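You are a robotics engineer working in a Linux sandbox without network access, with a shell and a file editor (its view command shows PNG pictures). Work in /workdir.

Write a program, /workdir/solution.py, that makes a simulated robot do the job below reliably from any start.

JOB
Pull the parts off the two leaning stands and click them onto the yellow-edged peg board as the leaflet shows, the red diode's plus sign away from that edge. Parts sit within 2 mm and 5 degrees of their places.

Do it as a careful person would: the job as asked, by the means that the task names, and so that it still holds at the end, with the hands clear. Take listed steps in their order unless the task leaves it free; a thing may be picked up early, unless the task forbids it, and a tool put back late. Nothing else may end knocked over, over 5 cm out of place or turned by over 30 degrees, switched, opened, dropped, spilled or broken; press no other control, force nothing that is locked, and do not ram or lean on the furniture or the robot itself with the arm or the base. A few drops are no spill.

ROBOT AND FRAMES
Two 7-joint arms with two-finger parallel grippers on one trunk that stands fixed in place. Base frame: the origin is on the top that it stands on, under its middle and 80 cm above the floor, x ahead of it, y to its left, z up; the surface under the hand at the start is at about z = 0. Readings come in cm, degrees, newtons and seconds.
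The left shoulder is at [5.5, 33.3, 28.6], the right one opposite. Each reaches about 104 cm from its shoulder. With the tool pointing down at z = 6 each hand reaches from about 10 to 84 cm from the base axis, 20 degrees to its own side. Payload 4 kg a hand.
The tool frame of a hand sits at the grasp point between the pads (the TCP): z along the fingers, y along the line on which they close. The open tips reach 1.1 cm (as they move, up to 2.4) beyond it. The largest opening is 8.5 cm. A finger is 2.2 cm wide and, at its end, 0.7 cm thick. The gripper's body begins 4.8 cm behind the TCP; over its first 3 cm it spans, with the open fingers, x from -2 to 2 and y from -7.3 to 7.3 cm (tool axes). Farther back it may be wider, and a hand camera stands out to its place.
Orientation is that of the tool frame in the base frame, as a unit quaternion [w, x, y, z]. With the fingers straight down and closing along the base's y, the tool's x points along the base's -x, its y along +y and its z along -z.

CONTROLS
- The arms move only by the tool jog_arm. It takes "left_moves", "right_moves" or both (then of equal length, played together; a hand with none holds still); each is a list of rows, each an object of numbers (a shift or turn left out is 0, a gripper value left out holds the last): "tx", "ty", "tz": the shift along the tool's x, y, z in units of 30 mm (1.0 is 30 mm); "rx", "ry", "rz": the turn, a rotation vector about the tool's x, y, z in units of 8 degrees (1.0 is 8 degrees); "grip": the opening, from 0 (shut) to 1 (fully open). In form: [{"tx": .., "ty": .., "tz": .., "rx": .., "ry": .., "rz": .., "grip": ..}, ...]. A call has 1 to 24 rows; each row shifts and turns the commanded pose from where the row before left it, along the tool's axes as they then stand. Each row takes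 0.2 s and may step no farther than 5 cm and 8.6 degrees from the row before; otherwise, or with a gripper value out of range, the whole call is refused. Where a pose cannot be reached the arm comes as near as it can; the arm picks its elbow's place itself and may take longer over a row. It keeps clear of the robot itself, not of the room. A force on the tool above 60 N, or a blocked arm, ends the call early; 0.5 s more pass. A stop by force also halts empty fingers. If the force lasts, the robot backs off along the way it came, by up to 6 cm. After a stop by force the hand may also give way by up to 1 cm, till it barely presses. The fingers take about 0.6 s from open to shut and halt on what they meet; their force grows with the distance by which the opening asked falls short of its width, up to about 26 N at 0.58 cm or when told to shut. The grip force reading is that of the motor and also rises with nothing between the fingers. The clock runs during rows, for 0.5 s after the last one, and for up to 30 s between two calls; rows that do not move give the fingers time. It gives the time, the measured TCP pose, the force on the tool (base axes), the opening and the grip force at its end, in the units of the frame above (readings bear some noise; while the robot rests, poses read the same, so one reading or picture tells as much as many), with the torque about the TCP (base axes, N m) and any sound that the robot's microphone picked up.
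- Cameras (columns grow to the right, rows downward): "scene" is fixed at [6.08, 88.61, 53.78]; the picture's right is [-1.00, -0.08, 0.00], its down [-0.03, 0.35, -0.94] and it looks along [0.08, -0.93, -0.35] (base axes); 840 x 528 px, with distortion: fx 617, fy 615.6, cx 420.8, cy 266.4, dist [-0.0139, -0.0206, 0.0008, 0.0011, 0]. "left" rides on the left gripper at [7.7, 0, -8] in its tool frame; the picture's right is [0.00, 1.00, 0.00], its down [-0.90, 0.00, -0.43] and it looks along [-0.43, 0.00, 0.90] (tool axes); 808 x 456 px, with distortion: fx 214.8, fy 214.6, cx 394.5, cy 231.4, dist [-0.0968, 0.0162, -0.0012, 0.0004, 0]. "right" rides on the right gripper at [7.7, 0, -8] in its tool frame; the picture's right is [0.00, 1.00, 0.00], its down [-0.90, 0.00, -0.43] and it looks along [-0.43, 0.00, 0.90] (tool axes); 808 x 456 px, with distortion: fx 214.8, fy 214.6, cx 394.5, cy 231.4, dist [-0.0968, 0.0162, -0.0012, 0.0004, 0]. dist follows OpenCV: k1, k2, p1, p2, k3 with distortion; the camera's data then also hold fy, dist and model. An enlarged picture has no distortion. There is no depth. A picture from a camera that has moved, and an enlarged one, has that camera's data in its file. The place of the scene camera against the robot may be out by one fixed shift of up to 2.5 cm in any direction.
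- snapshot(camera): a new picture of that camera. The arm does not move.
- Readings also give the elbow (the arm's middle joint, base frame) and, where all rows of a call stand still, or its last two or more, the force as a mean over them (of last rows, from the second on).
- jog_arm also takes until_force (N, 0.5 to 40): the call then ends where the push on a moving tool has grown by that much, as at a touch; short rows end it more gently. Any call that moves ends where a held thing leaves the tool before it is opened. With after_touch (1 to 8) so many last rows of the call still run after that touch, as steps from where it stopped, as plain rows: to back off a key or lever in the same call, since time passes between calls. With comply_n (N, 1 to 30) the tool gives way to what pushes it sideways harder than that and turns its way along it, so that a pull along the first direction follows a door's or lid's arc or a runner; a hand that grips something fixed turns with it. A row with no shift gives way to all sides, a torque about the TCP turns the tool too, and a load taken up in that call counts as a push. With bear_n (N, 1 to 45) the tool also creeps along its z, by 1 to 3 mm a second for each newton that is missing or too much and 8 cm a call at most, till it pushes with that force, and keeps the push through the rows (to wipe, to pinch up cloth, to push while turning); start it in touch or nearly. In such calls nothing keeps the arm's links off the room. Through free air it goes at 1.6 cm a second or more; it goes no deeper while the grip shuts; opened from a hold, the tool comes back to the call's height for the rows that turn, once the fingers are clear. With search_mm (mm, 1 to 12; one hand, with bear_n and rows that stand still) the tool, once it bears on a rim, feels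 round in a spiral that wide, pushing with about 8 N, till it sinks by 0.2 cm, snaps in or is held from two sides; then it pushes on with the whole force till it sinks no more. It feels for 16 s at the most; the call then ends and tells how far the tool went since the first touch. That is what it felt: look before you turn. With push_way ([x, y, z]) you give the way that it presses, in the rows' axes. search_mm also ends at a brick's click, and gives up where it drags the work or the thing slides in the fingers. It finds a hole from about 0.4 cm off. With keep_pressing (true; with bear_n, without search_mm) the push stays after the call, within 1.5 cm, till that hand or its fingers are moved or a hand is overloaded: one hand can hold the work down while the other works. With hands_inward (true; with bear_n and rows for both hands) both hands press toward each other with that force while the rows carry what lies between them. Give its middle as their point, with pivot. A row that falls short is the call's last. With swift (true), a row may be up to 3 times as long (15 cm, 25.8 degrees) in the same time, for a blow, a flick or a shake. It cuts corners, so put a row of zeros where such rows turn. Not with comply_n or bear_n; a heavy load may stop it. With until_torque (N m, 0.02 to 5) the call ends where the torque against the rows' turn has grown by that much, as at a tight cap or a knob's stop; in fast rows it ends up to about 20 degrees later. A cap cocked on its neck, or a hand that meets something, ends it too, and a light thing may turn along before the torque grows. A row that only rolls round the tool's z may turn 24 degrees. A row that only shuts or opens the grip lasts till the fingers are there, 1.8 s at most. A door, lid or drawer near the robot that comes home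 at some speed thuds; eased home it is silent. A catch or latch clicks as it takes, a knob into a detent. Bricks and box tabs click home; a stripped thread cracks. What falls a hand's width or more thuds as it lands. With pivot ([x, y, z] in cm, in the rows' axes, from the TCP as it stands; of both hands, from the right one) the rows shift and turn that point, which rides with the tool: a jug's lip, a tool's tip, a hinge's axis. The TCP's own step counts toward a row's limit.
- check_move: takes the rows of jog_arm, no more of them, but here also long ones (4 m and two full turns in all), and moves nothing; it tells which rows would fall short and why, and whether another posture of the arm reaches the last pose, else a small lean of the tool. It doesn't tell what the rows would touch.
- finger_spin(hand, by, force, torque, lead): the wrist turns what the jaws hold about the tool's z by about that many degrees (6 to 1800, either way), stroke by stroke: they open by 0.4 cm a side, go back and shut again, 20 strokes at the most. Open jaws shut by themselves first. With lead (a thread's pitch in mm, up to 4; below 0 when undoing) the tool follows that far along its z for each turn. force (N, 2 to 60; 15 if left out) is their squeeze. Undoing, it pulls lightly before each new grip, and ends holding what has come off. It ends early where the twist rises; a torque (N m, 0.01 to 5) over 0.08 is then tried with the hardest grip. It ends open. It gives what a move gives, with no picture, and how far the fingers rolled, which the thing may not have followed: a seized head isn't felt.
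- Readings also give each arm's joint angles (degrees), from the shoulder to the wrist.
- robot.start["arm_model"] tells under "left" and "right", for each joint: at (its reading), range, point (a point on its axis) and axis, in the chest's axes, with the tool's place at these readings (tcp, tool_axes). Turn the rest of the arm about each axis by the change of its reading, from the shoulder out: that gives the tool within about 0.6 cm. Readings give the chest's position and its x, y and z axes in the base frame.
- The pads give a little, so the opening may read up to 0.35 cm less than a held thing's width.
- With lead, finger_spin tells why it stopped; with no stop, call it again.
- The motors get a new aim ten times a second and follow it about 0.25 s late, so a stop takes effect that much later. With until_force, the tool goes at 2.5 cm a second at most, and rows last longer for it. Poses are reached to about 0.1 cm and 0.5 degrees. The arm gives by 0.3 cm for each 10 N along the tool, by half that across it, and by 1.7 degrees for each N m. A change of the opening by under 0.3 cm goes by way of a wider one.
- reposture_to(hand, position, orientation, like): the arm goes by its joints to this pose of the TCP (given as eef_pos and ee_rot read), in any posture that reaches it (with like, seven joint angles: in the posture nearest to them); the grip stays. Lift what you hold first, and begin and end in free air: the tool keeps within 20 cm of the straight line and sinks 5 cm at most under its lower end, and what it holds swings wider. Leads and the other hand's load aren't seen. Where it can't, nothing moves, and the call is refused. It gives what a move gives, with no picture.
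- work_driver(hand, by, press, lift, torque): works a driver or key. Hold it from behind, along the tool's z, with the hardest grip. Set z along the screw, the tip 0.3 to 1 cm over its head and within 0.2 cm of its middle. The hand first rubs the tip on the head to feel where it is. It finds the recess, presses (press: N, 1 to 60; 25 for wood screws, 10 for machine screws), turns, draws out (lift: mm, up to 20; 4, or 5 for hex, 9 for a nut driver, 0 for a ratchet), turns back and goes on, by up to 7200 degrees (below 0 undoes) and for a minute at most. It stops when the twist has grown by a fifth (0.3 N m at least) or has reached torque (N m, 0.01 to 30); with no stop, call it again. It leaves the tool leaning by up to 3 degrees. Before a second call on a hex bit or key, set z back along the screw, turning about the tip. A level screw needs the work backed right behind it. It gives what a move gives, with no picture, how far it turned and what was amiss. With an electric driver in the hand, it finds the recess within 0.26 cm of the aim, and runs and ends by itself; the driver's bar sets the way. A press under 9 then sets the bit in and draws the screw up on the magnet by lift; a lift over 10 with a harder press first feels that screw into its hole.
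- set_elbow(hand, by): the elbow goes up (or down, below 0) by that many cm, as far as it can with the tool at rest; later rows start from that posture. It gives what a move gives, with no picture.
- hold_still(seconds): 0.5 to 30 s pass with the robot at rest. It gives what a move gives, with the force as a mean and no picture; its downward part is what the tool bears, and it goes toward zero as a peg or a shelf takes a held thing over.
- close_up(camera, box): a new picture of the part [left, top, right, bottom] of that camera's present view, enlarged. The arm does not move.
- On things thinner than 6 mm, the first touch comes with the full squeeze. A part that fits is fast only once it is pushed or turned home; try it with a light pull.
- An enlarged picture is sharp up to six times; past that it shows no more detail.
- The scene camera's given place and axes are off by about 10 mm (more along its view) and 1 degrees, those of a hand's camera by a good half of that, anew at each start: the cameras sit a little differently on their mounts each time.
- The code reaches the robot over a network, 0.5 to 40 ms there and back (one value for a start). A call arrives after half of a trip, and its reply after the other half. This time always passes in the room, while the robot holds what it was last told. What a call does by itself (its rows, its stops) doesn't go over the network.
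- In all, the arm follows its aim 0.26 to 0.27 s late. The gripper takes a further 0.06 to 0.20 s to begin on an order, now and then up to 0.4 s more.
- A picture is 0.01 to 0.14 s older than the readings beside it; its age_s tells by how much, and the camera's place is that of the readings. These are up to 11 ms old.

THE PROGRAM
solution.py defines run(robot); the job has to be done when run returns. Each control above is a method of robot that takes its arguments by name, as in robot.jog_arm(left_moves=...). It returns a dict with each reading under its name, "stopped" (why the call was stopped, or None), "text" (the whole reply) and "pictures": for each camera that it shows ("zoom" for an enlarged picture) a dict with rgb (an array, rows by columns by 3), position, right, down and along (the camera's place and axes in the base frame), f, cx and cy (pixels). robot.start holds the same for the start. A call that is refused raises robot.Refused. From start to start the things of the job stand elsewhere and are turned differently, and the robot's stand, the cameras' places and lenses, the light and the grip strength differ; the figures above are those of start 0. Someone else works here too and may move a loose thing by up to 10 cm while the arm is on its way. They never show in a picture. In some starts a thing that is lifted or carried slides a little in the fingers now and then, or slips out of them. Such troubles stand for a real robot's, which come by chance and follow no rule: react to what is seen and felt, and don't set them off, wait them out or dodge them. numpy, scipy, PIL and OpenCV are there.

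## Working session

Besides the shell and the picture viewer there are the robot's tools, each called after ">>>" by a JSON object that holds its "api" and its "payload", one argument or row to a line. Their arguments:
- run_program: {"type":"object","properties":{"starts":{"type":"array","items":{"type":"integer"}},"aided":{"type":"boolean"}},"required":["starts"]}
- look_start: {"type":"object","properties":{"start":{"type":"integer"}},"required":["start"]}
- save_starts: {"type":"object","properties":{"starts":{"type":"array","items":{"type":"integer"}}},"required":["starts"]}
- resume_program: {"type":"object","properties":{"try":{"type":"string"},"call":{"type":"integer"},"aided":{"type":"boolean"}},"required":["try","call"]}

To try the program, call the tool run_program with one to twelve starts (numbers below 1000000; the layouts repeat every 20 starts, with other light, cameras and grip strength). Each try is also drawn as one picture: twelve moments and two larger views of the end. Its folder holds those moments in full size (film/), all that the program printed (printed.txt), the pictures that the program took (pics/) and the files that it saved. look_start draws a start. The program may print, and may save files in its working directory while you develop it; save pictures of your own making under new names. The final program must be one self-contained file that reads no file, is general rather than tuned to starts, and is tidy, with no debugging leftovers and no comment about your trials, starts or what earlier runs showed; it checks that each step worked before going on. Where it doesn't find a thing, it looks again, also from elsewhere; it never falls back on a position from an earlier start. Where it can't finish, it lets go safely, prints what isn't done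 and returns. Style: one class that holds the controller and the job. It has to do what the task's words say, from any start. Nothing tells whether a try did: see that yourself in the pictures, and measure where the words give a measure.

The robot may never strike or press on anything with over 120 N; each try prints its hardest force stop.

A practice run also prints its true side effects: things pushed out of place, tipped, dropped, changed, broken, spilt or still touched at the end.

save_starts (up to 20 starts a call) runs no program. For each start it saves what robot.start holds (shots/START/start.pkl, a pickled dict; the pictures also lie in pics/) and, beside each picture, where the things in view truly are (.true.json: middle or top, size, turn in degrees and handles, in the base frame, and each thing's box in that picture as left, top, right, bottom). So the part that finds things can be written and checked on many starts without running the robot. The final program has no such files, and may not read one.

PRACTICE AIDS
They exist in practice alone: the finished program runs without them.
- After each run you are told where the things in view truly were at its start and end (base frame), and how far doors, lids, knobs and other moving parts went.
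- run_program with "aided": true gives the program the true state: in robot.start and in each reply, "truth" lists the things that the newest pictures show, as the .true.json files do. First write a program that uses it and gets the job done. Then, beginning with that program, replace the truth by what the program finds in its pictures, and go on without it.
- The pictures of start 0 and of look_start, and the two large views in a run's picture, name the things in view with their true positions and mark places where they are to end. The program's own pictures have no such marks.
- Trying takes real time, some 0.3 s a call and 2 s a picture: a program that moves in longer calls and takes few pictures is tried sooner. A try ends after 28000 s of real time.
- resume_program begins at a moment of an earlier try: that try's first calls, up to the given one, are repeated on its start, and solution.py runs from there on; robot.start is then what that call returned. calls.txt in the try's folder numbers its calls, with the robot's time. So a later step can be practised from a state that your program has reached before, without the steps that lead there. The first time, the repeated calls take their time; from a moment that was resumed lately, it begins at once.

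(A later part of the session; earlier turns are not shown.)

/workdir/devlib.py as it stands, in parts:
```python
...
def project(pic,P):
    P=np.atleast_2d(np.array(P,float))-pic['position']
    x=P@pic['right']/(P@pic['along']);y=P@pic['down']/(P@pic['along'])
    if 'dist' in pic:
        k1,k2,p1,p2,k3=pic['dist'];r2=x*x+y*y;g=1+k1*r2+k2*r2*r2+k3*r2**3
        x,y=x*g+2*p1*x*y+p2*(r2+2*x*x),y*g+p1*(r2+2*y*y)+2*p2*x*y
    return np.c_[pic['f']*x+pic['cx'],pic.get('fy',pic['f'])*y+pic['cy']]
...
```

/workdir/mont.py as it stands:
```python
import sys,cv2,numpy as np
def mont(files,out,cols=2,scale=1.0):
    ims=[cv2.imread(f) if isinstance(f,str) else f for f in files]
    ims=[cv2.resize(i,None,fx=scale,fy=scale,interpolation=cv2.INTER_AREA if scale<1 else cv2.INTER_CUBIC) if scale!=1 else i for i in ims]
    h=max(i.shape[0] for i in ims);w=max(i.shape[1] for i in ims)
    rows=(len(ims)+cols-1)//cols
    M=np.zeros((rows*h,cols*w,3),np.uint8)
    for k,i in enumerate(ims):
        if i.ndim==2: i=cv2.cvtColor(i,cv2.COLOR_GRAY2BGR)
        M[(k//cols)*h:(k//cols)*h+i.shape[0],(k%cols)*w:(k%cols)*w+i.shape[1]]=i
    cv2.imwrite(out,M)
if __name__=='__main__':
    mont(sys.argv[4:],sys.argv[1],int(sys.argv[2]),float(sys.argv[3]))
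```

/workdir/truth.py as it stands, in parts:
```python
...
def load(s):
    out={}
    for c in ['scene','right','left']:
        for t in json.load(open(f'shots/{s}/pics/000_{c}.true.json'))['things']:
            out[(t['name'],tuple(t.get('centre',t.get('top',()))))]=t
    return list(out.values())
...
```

View /workdir/v/a.png

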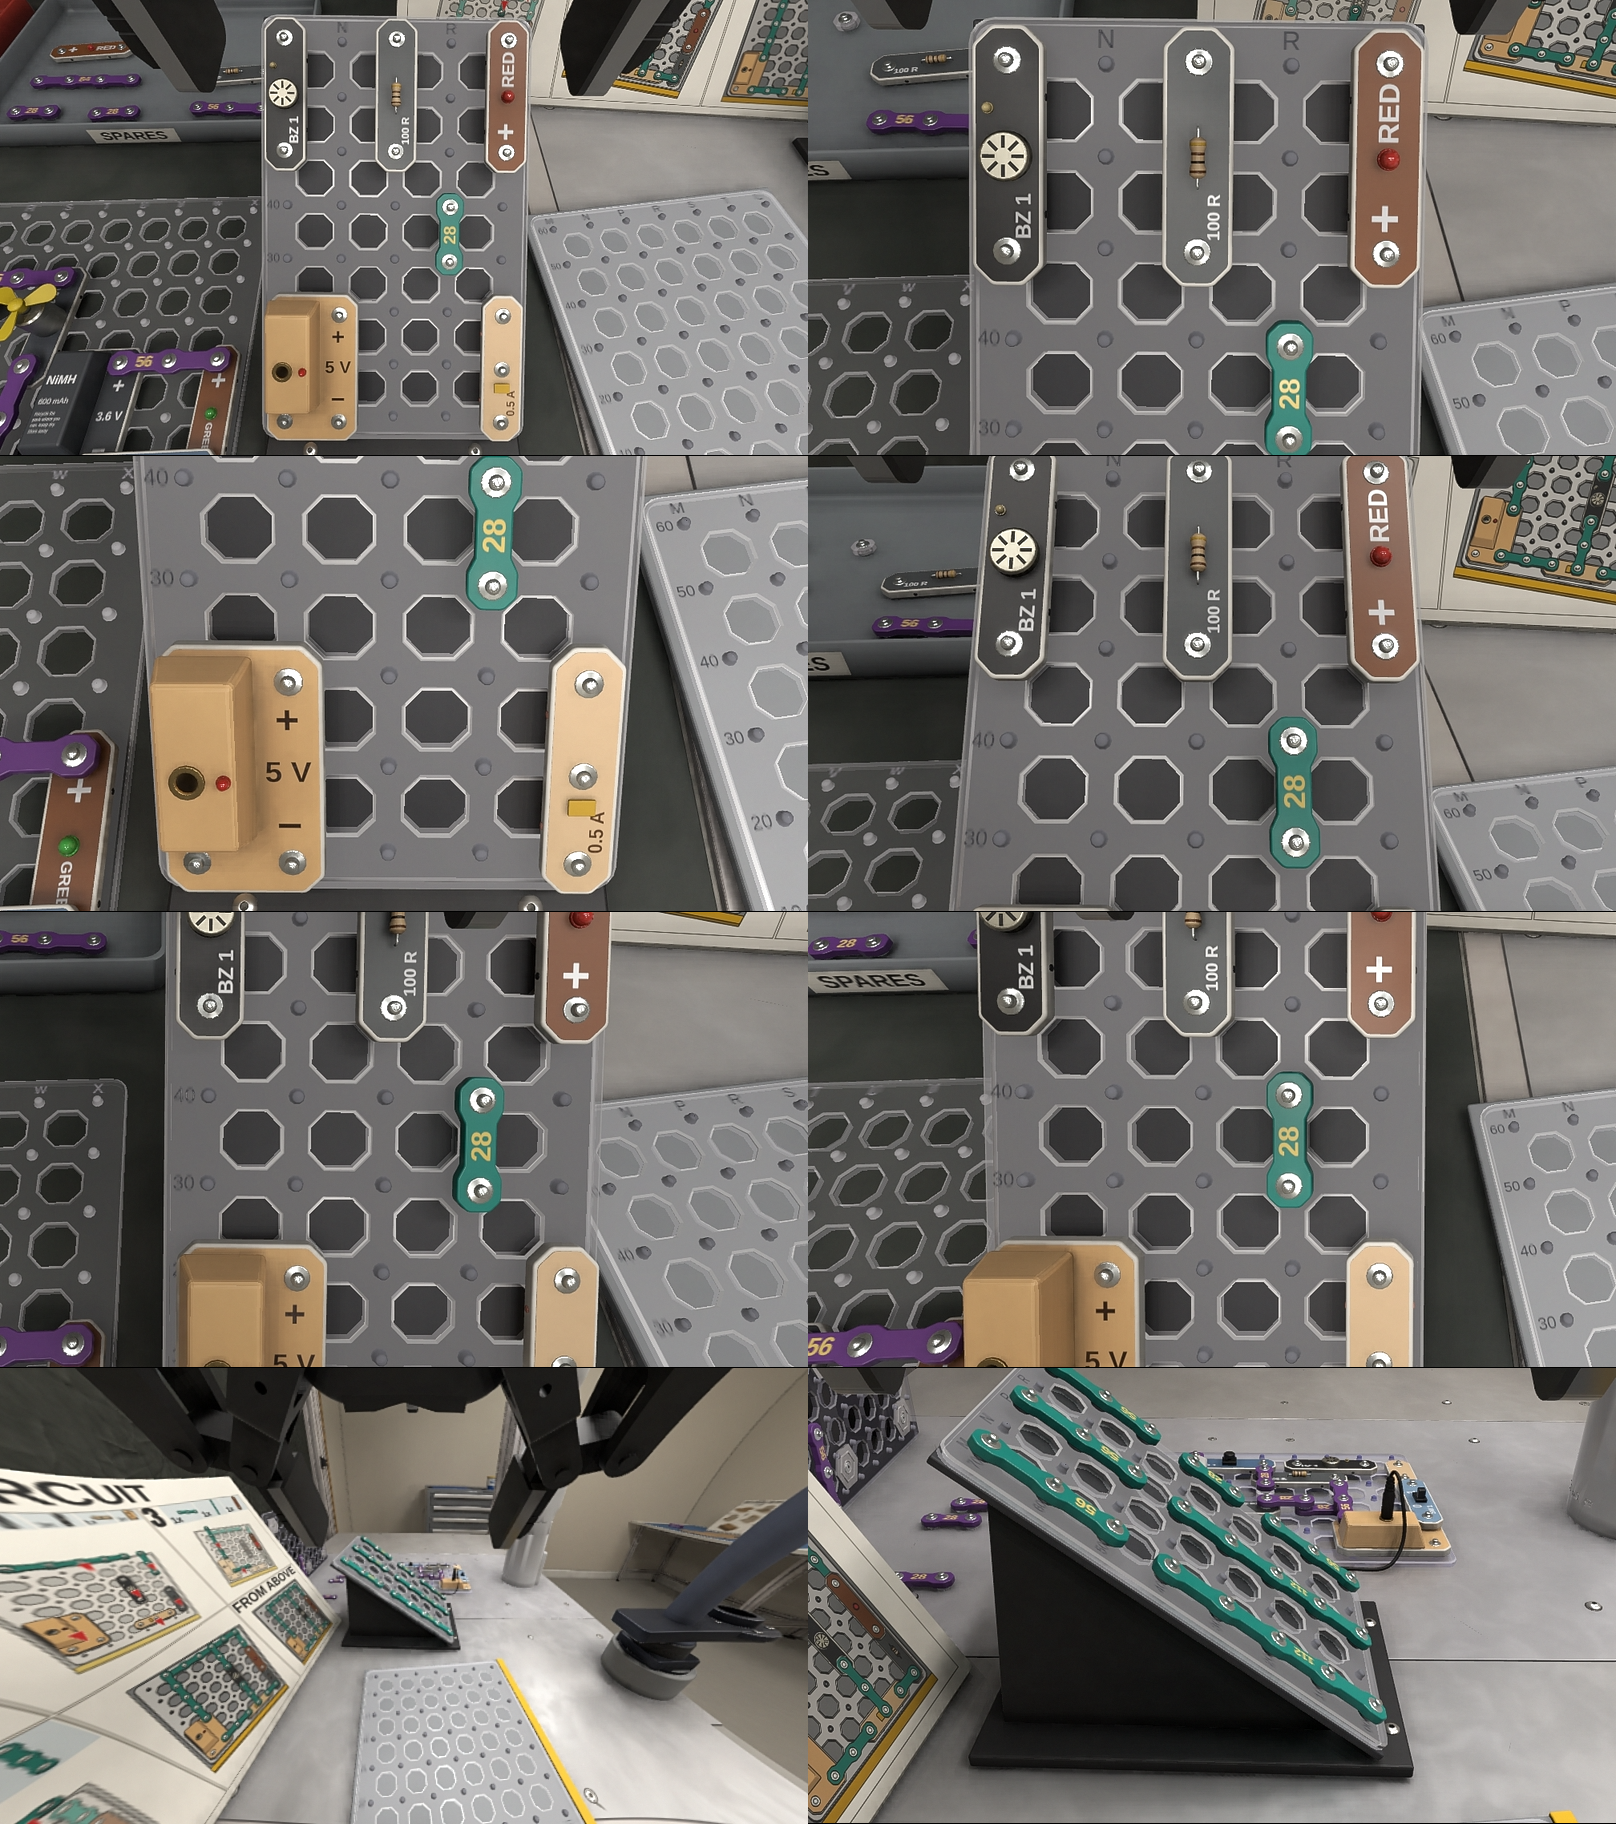

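>>> {"api": "run_program", "payload": {
  "starts": [19]
}}

```text
start 19: the program ran to its end; ended at 16 s after 9 calls; force stops 0; side effects: none; picture: runs/012_start19/film.png
truly, at the start (base frame, cm): yellow-edged peg board middle [32.5, 6.3, 0.8], turned -90.0 degrees; supply block middle [26.1, 30.4, 5.4], turned -90.0 degrees; fuse card middle [26.6, 20.6, 4.8], turned 0.0 degrees; sounder card middle [37.6, 31.7, 13.5], turned 0.0 degrees; resistor card middle [37.6, 26.1, 13.5], turned 0.0 degrees; long link middle [18.3, -7.7, 6.5], turned -1.0 degrees; medium link middle [27.1, -7.8, 13.4], turned -1.0 degrees; diode card middle [37.6, 20.5, 13.5], turned 0.0 degrees; long link middle [18.2, -13.3, 6.5], turned -1.0 degrees; medium link middle [27.1, -13.4, 13.4], turned -1.0 degrees; medium link middle [16.0, -18.9, 4.8], turned -1.0 degrees; medium link middle [27.0, -19.0, 13.4], turned -1.0 degrees; short link middle [32.1, 23.4, 9.1], turned 0.0 degrees; short link middle [21.5, -19.0, 9.1], turned -1.0 degrees; module stand middle [32.5, 26.2, 7.8], turned -90.0 degrees; leaflet middle [61.2, 6.3, 13.3], turned -89.0 degrees
truly, at the end (base frame, cm): yellow-edged peg board middle [32.5, 6.3, 0.8], turned -90.0 degrees; supply block middle [26.1, 30.4, 5.4], turned -90.0 degrees; fuse card middle [26.6, 20.6, 4.8], turned 0.0 degrees; sounder card middle [37.6, 31.7, 13.5], turned 0.0 degrees; resistor card middle [37.6, 26.1, 13.5], turned 0.0 degrees; long link middle [18.3, -7.7, 6.5], turned -1.0 degrees; medium link middle [27.1, -7.8, 13.4], turned -1.0 degrees; diode card middle [37.6, 20.5, 13.5], turned 0.0 degrees; long link middle [18.2, -13.3, 6.5], turned -1.0 degrees; medium link middle [27.1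, -13.4, 13.4], turned -1.0 degrees; medium link middle [16.0, -18.9, 4.8], turned -1.0 degrees; medium link middle [27.0, -19.0, 13.4], turned -1.0 degrees; short link middle [32.1, 23.4, 9.1], turned 0.0 degrees; short link middle [21.5, -19.0, 9.1], turned -1.0 degrees; fan middle [33.5, 50.6, 4.0], turned to -0.0 degrees (shut 0.0, open 360.0); fan motor module middle [33.5, 50.6, 1.9], turned 180.0 degrees
truly, parts that move: fan turns from 0 (shut) to 360 (open) degrees: -0 at the start, -0 to -0 on the way, -0 at the end
go right [ 35. -30.  34.] err [-0.03 -0.22 -0.18] [-0.11 -0.11  0.11] F [-0.2, 0.2, 0.2] t 2.4 
left [-22.9, 7.3, -1.0, 103.9, 0.4, 68.9, 21.8] [-25.79   7.28  -3.92 103.99   0.53  68.74  21.69]
go left [38. 46. 28.] err [0.04 0.02 0.03] [-0.04 -0.11 -0.06] F [0.6, -0.1, 0.7] t 13.3 
go left [38. 46. 28.] err [0.03 0.   0.  ] [0.  0.  0.1] F [0.4, 0.4, -0.4] t 16.4
```

```bash
cd /workdir; python3 -c "
from devlib import *
from mont import mont
log=[l for l in pickle.load(open('runs/012_start19/log.pkl','rb')) if l['tag']=='grip']
ims=[]
for l,ax in zip(log,(1,0)):
  for ax in (0,1):
    p,R=l['pose'];pic=l['pic']
    if abs(R[:,ax]@pic['along'])>.6: continue
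    S=20;U,V=np.meshgrid(np.arange(-14*S,14*S)/S,np.arange(-28*S,5*S)/S)
    m=project(pic,p+U.reshape(-1,1)*R[:,ax]+V.reshape(-1,1)*R[:,2]).reshape(*U.shape,2).astype(np.float32)
    o=cv2.remap(pic['rgb'],m[...,0],m[...,1],cv2.INTER_CUBIC)[...,::-1]
    o=(255*(o/255.)**.55).astype(np.uint8).copy()
    for k in range(-14,14,2): cv2.line(o,((k+14)*S,0),((k+14)*S,700),(0,0,255) if k==0 else (0,120,0),1);cv2.putText(o,str(k),((k+14)*S,650),0,.4,(0,255,255))
    for k in range(-28,5,2): cv2.line(o,(0,(k+28)*S),(700,(k+28)*S),(0,0,255) if k==0 else (0,120,0),1);cv2.putText(o,str(k),(0,(k+28)*S),0,.4,(0,255,255))
    ims.append(o);print(ax,pic['along'])
mont(ims,'v/a.png',2,1.3)
"
```

```text
1 [ 0.19 -0.92 -0.33]
0 [ 0.19 -0.92 -0.33]
```

View /workdir/v/a.png

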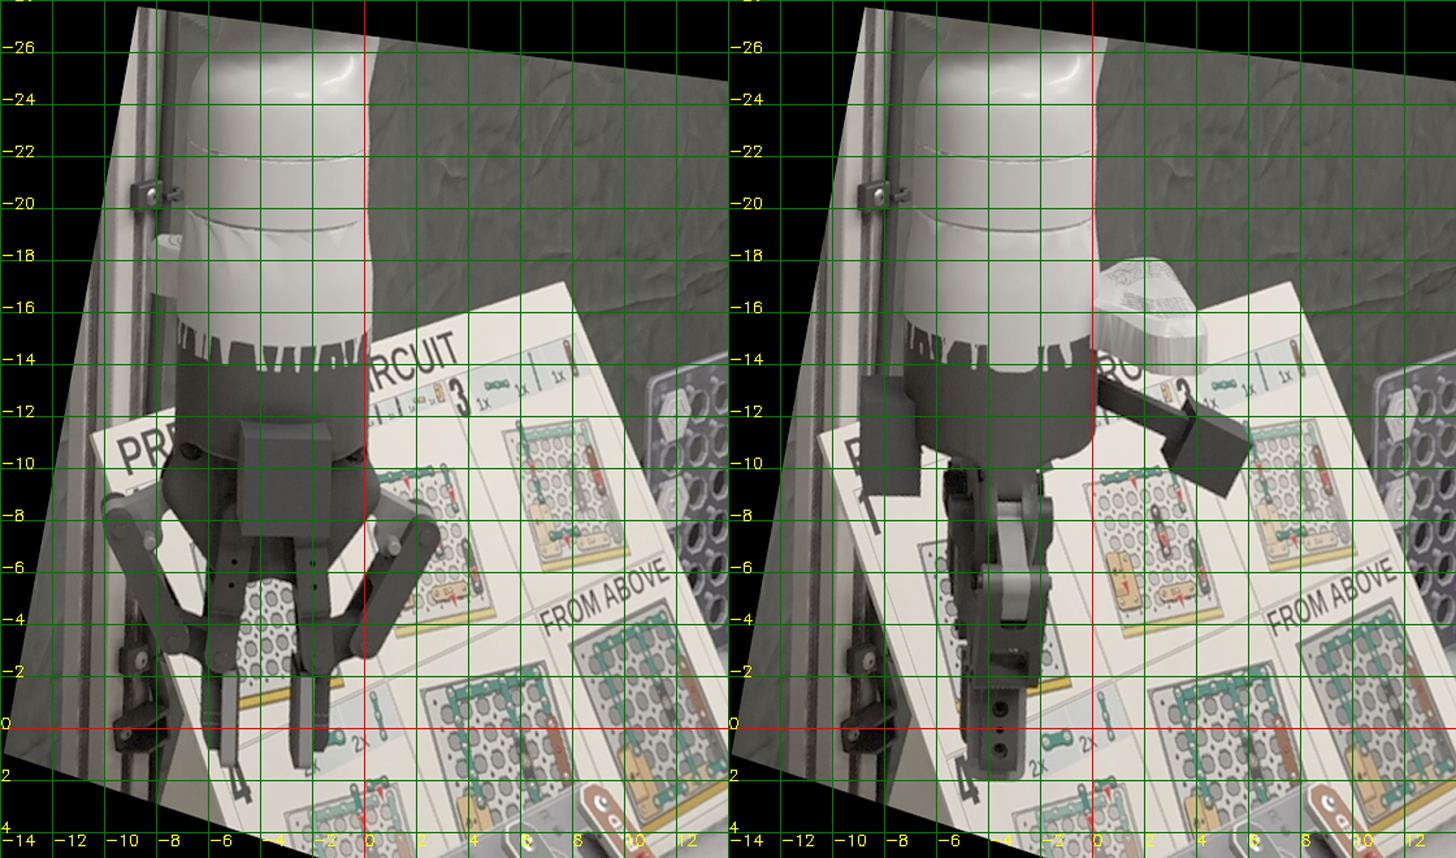

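```bash
cd /workdir; cat > cal1.py <<'E'
from devlib import *
from scipy.optimize import least_squares
from mont import mont
def campose(pic,corr):
    C=np.c_[pic['right'],pic['down'],pic['along']]
    u,_,v=np.linalg.svd(C);C=u@v
    return pic['position']+C@corr[:3], C@Rot.from_rotvec(corr[3:6]).as_matrix()
def proj(pic,corr,P):
    p,C=campose(pic,corr);q=(P-p)@C
    return q[:,:2]/q[:,2:]*pic['f']+[pic['cx']-.5,pic['cy']-.5]
def bw(b,uv,z=0): return np.c_[uv,np.zeros(len(uv))+z]@Rot.from_euler('ZYX',b[3:6]).as_matrix().T+b[:3]
def ortho(pic,corr,b,half=12,S=20,z=0,c=(0,0),hy=None):
    hy=hy or half
    U,V=np.meshgrid(np.arange(-half*S,half*S+1)/S+c[0],np.arange(-hy*S,hy*S+1)/S+c[1])
    m=proj(pic,corr,bw(b,np.c_[U.ravel(),V.ravel()],z)).reshape(*U.shape,2).astype(np.float32)
    return cv2.remap(pic['rgb'],m[...,0],m[...,1],cv2.INTER_CUBIC)
S=20
g=np.arange(-26,27)/S;U,V=np.meshgrid(g,g)
oc=np.maximum(np.maximum(abs(U),abs(V)),(abs(U)+abs(V))/2**.5)
T=np.exp(-((oc-0.97)/0.07)**2).astype(np.float32)
def fit(log,holes,b,corr,nc,r0=24):
  for it in range(4):
    obs=[];ims=[]
    for l in log:
        o=ortho(l['pic'],corr,b);ims.append(o[...,::-1]);gr=cv2.cvtColor(o,cv2.COLOR_RGB2GRAY).astype(np.float32)
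        gr=cv2.morphologyEx(gr,cv2.MORPH_TOPHAT,np.ones((5,5)))
        m=cv2.matchTemplate(gr,T,cv2.TM_CCOEFF_NORMED)
        uv=[];px=[];sc=[]
        r=r0 if it<2 else 5
        for h in holes:
            c=np.round((h+12)*S).astype(int)-26
            w=m[c[1]-r:c[1]+r+1,c[0]-r:c[0]+r+1];y,x=np.unravel_index(w.argmax(),w.shape)
            if min(x,y)==0 or max(x,y)==2*r or w.max()<.35: continue
            dx=(w[y,x+1]-w[y,x-1])/2/(2*w[y,x]-w[y,x+1]-w[y,x-1]);dy=(w[y+1,x]-w[y-1,x])/2/(2*w[y,x]-w[y+1,x]-w[y-1,x])
            f=(c+26+[x-r+dx,y-r+dy])/S-12
            uv.append(h);px.append(proj(l['pic'],corr,bw(b,f[None]))[0]);sc.append(w.max())
        obs.append((np.array(uv).reshape(-1,2),np.array(px).reshape(-1,2)));print(len(uv),np.mean(sc).round(2),end='; ')
    def res(x):
        c=x[6:] if nc else corr
        return np.concatenate([(proj(l['pic'],c,bw(x[:6],uv))-px).ravel() for l,(uv,px) in zip(log,obs)])
    s=least_squares(res,np.r_[b,corr[:nc]],loss='soft_l1',f_scale=.5)
    print('rms',np.sqrt(np.mean(s.fun**2)).round(3),s.x[:3].round(3).tolist(),np.degrees(s.x[3:6]).round(3),s.x[6:9].round(3),np.degrees(s.x[9:12]).round(3))
    b=s.x[:6];corr=s.x[6:] if nc else corr
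  return b,corr
bh=np.array([(i,j) for i in np.arange(-2.5,3) for j in np.arange(-2.5,3)])*2.8
sh=np.array([(i,j) for i in np.arange(-3,4) for j in np.arange(-1.5,2)])*2.8
if __name__=='__main__':
    L=pickle.load(open('runs/011_start13/log.pkl','rb'))
    b,corr=fit([l for l in L if l['tag']=='board'],bh,np.array([31.55,8.04,1.1,np.radians(6),0,0]),np.zeros(6),6)
    M=[l for l in L if l['tag']=='module']
    m,_=fit(M,sh,np.array([35,28.8,8.5,np.radians(-2.5),np.radians(-38),0]),corr,0)
    L5=pickle.load(open('runs/005_start12/log.pkl','rb'))
    b5,corr5=fit([l for l in L5 if l['tag']=='board'],bh,np.array([36.2,9.3,1.1,np.radians(-2),0,0]),np.array([1,.3,-1.3,0,0,0]),6)
    k,_=fit([l for l in L5 if l['tag'] in('stand','pre','at')],sh,np.array([28,-15.4,8.5,np.radians(8),np.radians(-38),0]),corr5,0)
    pickle.dump((corr,m,corr5,k,b5),open('geo.pkl','wb'))
E
python3 cal1.py
```

```text
36 0.86; 36 0.87; 36 0.87; 36 0.84; rms 0.102 [31.381, 7.947, 1.08] [ 6.02  0.09 -0.03] [-0.23 -0.05  0.62] [-0.38 -0.24 -0.82]
36 0.88; 36 0.89; 36 0.9; 36 0.88; rms 0.088 [31.381, 7.947, 1.087] [ 6.    0.09 -0.03] [-0.22 -0.05  0.62] [-0.38 -0.25 -0.81]
36 0.88; 36 0.9; 36 0.9; 36 0.88; rms 0.088 [31.381, 7.947, 1.087] [ 5.99  0.09 -0.03] [-0.22 -0.06  0.62] [-0.38 -0.25 -0.81]
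36 0.88; 36 0.9; 36 0.9; 36 0.88; rms 0.088 [31.381, 7.947, 1.087] [ 6.    0.09 -0.03] [-0.22 -0.06  0.62] [-0.38 -0.25 -0.81]
20 0.66; 16 0.53; 15 0.65; 13 0.55; 15 0.63; 15 0.66; rms 0.749 [34.89, 28.742, 8.629] [ -2.18 -38.02  -0.16] [] []
20 0.66; 14 0.54; 14 0.66; 12 0.56; 15 0.63; 15 0.65; rms 0.702 [34.885, 28.741, 8.632] [ -2.21 -38.05  -0.02] [] []
20 0.65; 14 0.54; 14 0.66; 11 0.58; 15 0.63; 15 0.65; rms 0.702 [34.884, 28.74, 8.632] [ -2.22 -38.06   0.02] [] []
20 0.65; 14 0.54; 14 0.66; 11 0.58; 15 0.63; 15 0.65; rms 0.706 [34.885, 28.74, 8.632] [ -2.23 -38.06   0.03] [] []
36 0.86; 36 0.85; 36 0.85; 36 0.83; 36 0.84; 36 0.88; rms 0.16 [36.224, 9.332, 1.074] [-1.77 -0.16 -0.04] [ 1.03  0.28 -1.34] [-0.15  0.08  0.36]
36 0.88; 36 0.87; 36 0.87; 36 0.85; 36 0.85; 36 0.88; rms 0.156 [36.224, 9.333, 1.074] [-1.78 -0.17 -0.04] [ 1.03  0.28 -1.34] [-0.15  0.08  0.38]
36 0.88; 36 0.87; 36 0.87; 36 0.85; 36 0.85; 36 0.88; rms 0.156 [36.224, 9.333, 1.074] [-1.78 -0.17 -0.04] [ 1.03  0.28 -1.34] [-0.15  0.08  0.38]
36 0.88; 36 0.87; 36 0.87; 36 0.85; 36 0.85; 36 0.88; rms 0.156 [36.224, 9.333, 1.074] [-1.78 -0.17 -0.04] [ 1.03  0.28 -1.34] [-0.15  0.08  0.38]
28 0.66; 4 0.52; 4 0.57; rms 0.419 [28.053, -15.411, 8.572] [  7.83 -38.08  -0.59] [] []
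28 0.66; 4 0.54; 4 0.59; rms 0.36 [28.054, -15.409, 8.577] [  7.82 -38.03  -0.5 ] [] []
28 0.67; 4 0.54; 4 0.59; rms 0.359 [28.053, -15.409, 8.578] [  7.82 -38.05  -0.51] [] []
28 0.67; 4 0.54; 4 0.59; rms 0.352 [28.054, -15.409, 8.577] [  7.82 -38.02  -0.51] [] []
```

```bash
cd /workdir; cat > geo1.py <<'E'
from cal1 import *
corr,m,corr5,k,b5=pickle.load(open('geo.pkl','rb'))
M=[l for l in pickle.load(open('runs/011_start13/log.pkl','rb')) if l['tag']=='module']
K=[l for l in pickle.load(open('runs/005_start12/log.pkl','rb')) if l['tag'] in('stand','pre','at')]
def grid(o,S,half,hy):
    o=o[...,::-1].copy()
    for x in np.arange(-np.floor(half*2)/2,half,.5):
        for y in np.arange(-np.floor(hy*2)/2,hy,.5): cv2.circle(o,(int(round((x+half)*S)),int(round((y+hy)*S))),1,(0,0,255) if x%1 or y%1 else (255,0,0),-1)
    return o[::-1]
# height by two-view correlation
def height(views,corr,b,c,r=.6):
    out=[]
    zs=np.arange(-.2,3.2,.02)
    for z in zs:
        o=[ortho(v['pic'],corr,b,r,40,z,c).astype(np.float32) for v in views]
        o=[(x-x.mean())/x.std() for x in o]
        out.append(np.mean([(a*b_).mean() for i,a in enumerate(o) for b_ in o[:i]]))
    return zs[np.argmax(out)].round(2),np.round(max(out),2)
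print('diode +',height([M[i] for i in(0,1,3,4,5)],corr,m,(5.3,-5.6)))
print('BZ',height([M[i] for i in(0,1,3,4,5)],corr,m,(5.3,5.1),.45))
print('100R',height([M[i] for i in(0,1,3,4,5)],corr,m,(5.3,-.5),.45))
print('28',height([M[i] for i in(0,2,3,4,5)],corr,m,(0,-2.8),.4))
print('supply +',height([M[i] for i in(0,2,4,5)],corr,m,(-5.3,2.8),.45))
print('supply stud',height([M[i] for i in(0,2,4,5)],corr,m,(-4.2,2.8),.55))
print('supply jack',height([M[i] for i in(0,2)],corr,m,(-7,5.3),.6))
print('sounder',height([M[i] for i in(0,1,3)],corr,m,(7,5.6),.6))
print('plate txt',height([M[i] for i in(0,2,3,4,5)],corr,m,(1.4,6.2),.3))
print('peg',height([M[i] for i in(0,2,3,4,5)],corr,m,(1.4,0),.4))
print('56',height(K[1:],corr5,k,(5.6,5.6),.4))
z=.85;S=70
ims=[grid(ortho(M[1]['pic'],corr,m,4.5,S,z,(7,y),1.5),S,4.5,1.5) for y in (5.6,0,-5.6)]
ims+=[grid(ortho(M[2]['pic'],corr,m,4.5,S,z,(-7,-5.6),1.5),S,4.5,1.5),grid(ortho(M[4]['pic'],corr,m,4.5,S,z,(0,-2.8),1.5),S,4.5,1.5),grid(ortho(K[1]['pic'],corr5,k,4.5,S,z,(7,5.6),1.5),S,4.5,1.5)]
a=np.vstack([np.hstack(ims[i:i+2]) for i in (0,2,4)])
b=np.hstack([grid(ortho(M[2]['pic'],corr,m,4.5,S,zz,(-7,4.2),3),S,4.5,3) for zz in (z,2.7)])
cv2.imwrite('v/a.png',cv2.resize(np.vstack([a,b]),None,fx=1.4,fy=1.4))
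E
python3 geo1.py
```

```text
diode + (np.float64(0.76), np.float32(0.88))
BZ (np.float64(0.74), np.float32(0.72))
100R (np.float64(0.76), np.float32(0.66))
28 (np.float64(0.78), np.float32(0.79))
supply + (np.float64(2.32), np.float32(0.9))
supply stud (np.float64(0.88), np.float32(0.63))
supply jack (np.float64(3.18), np.float32(0.98))
sounder (np.float64(1.1), np.float32(0.89))
plate txt (np.float64(0.06), np.float32(0.53))
peg (np.float64(0.18), np.float32(0.63))
56 (np.float64(1.04), np.float32(0.85))
```

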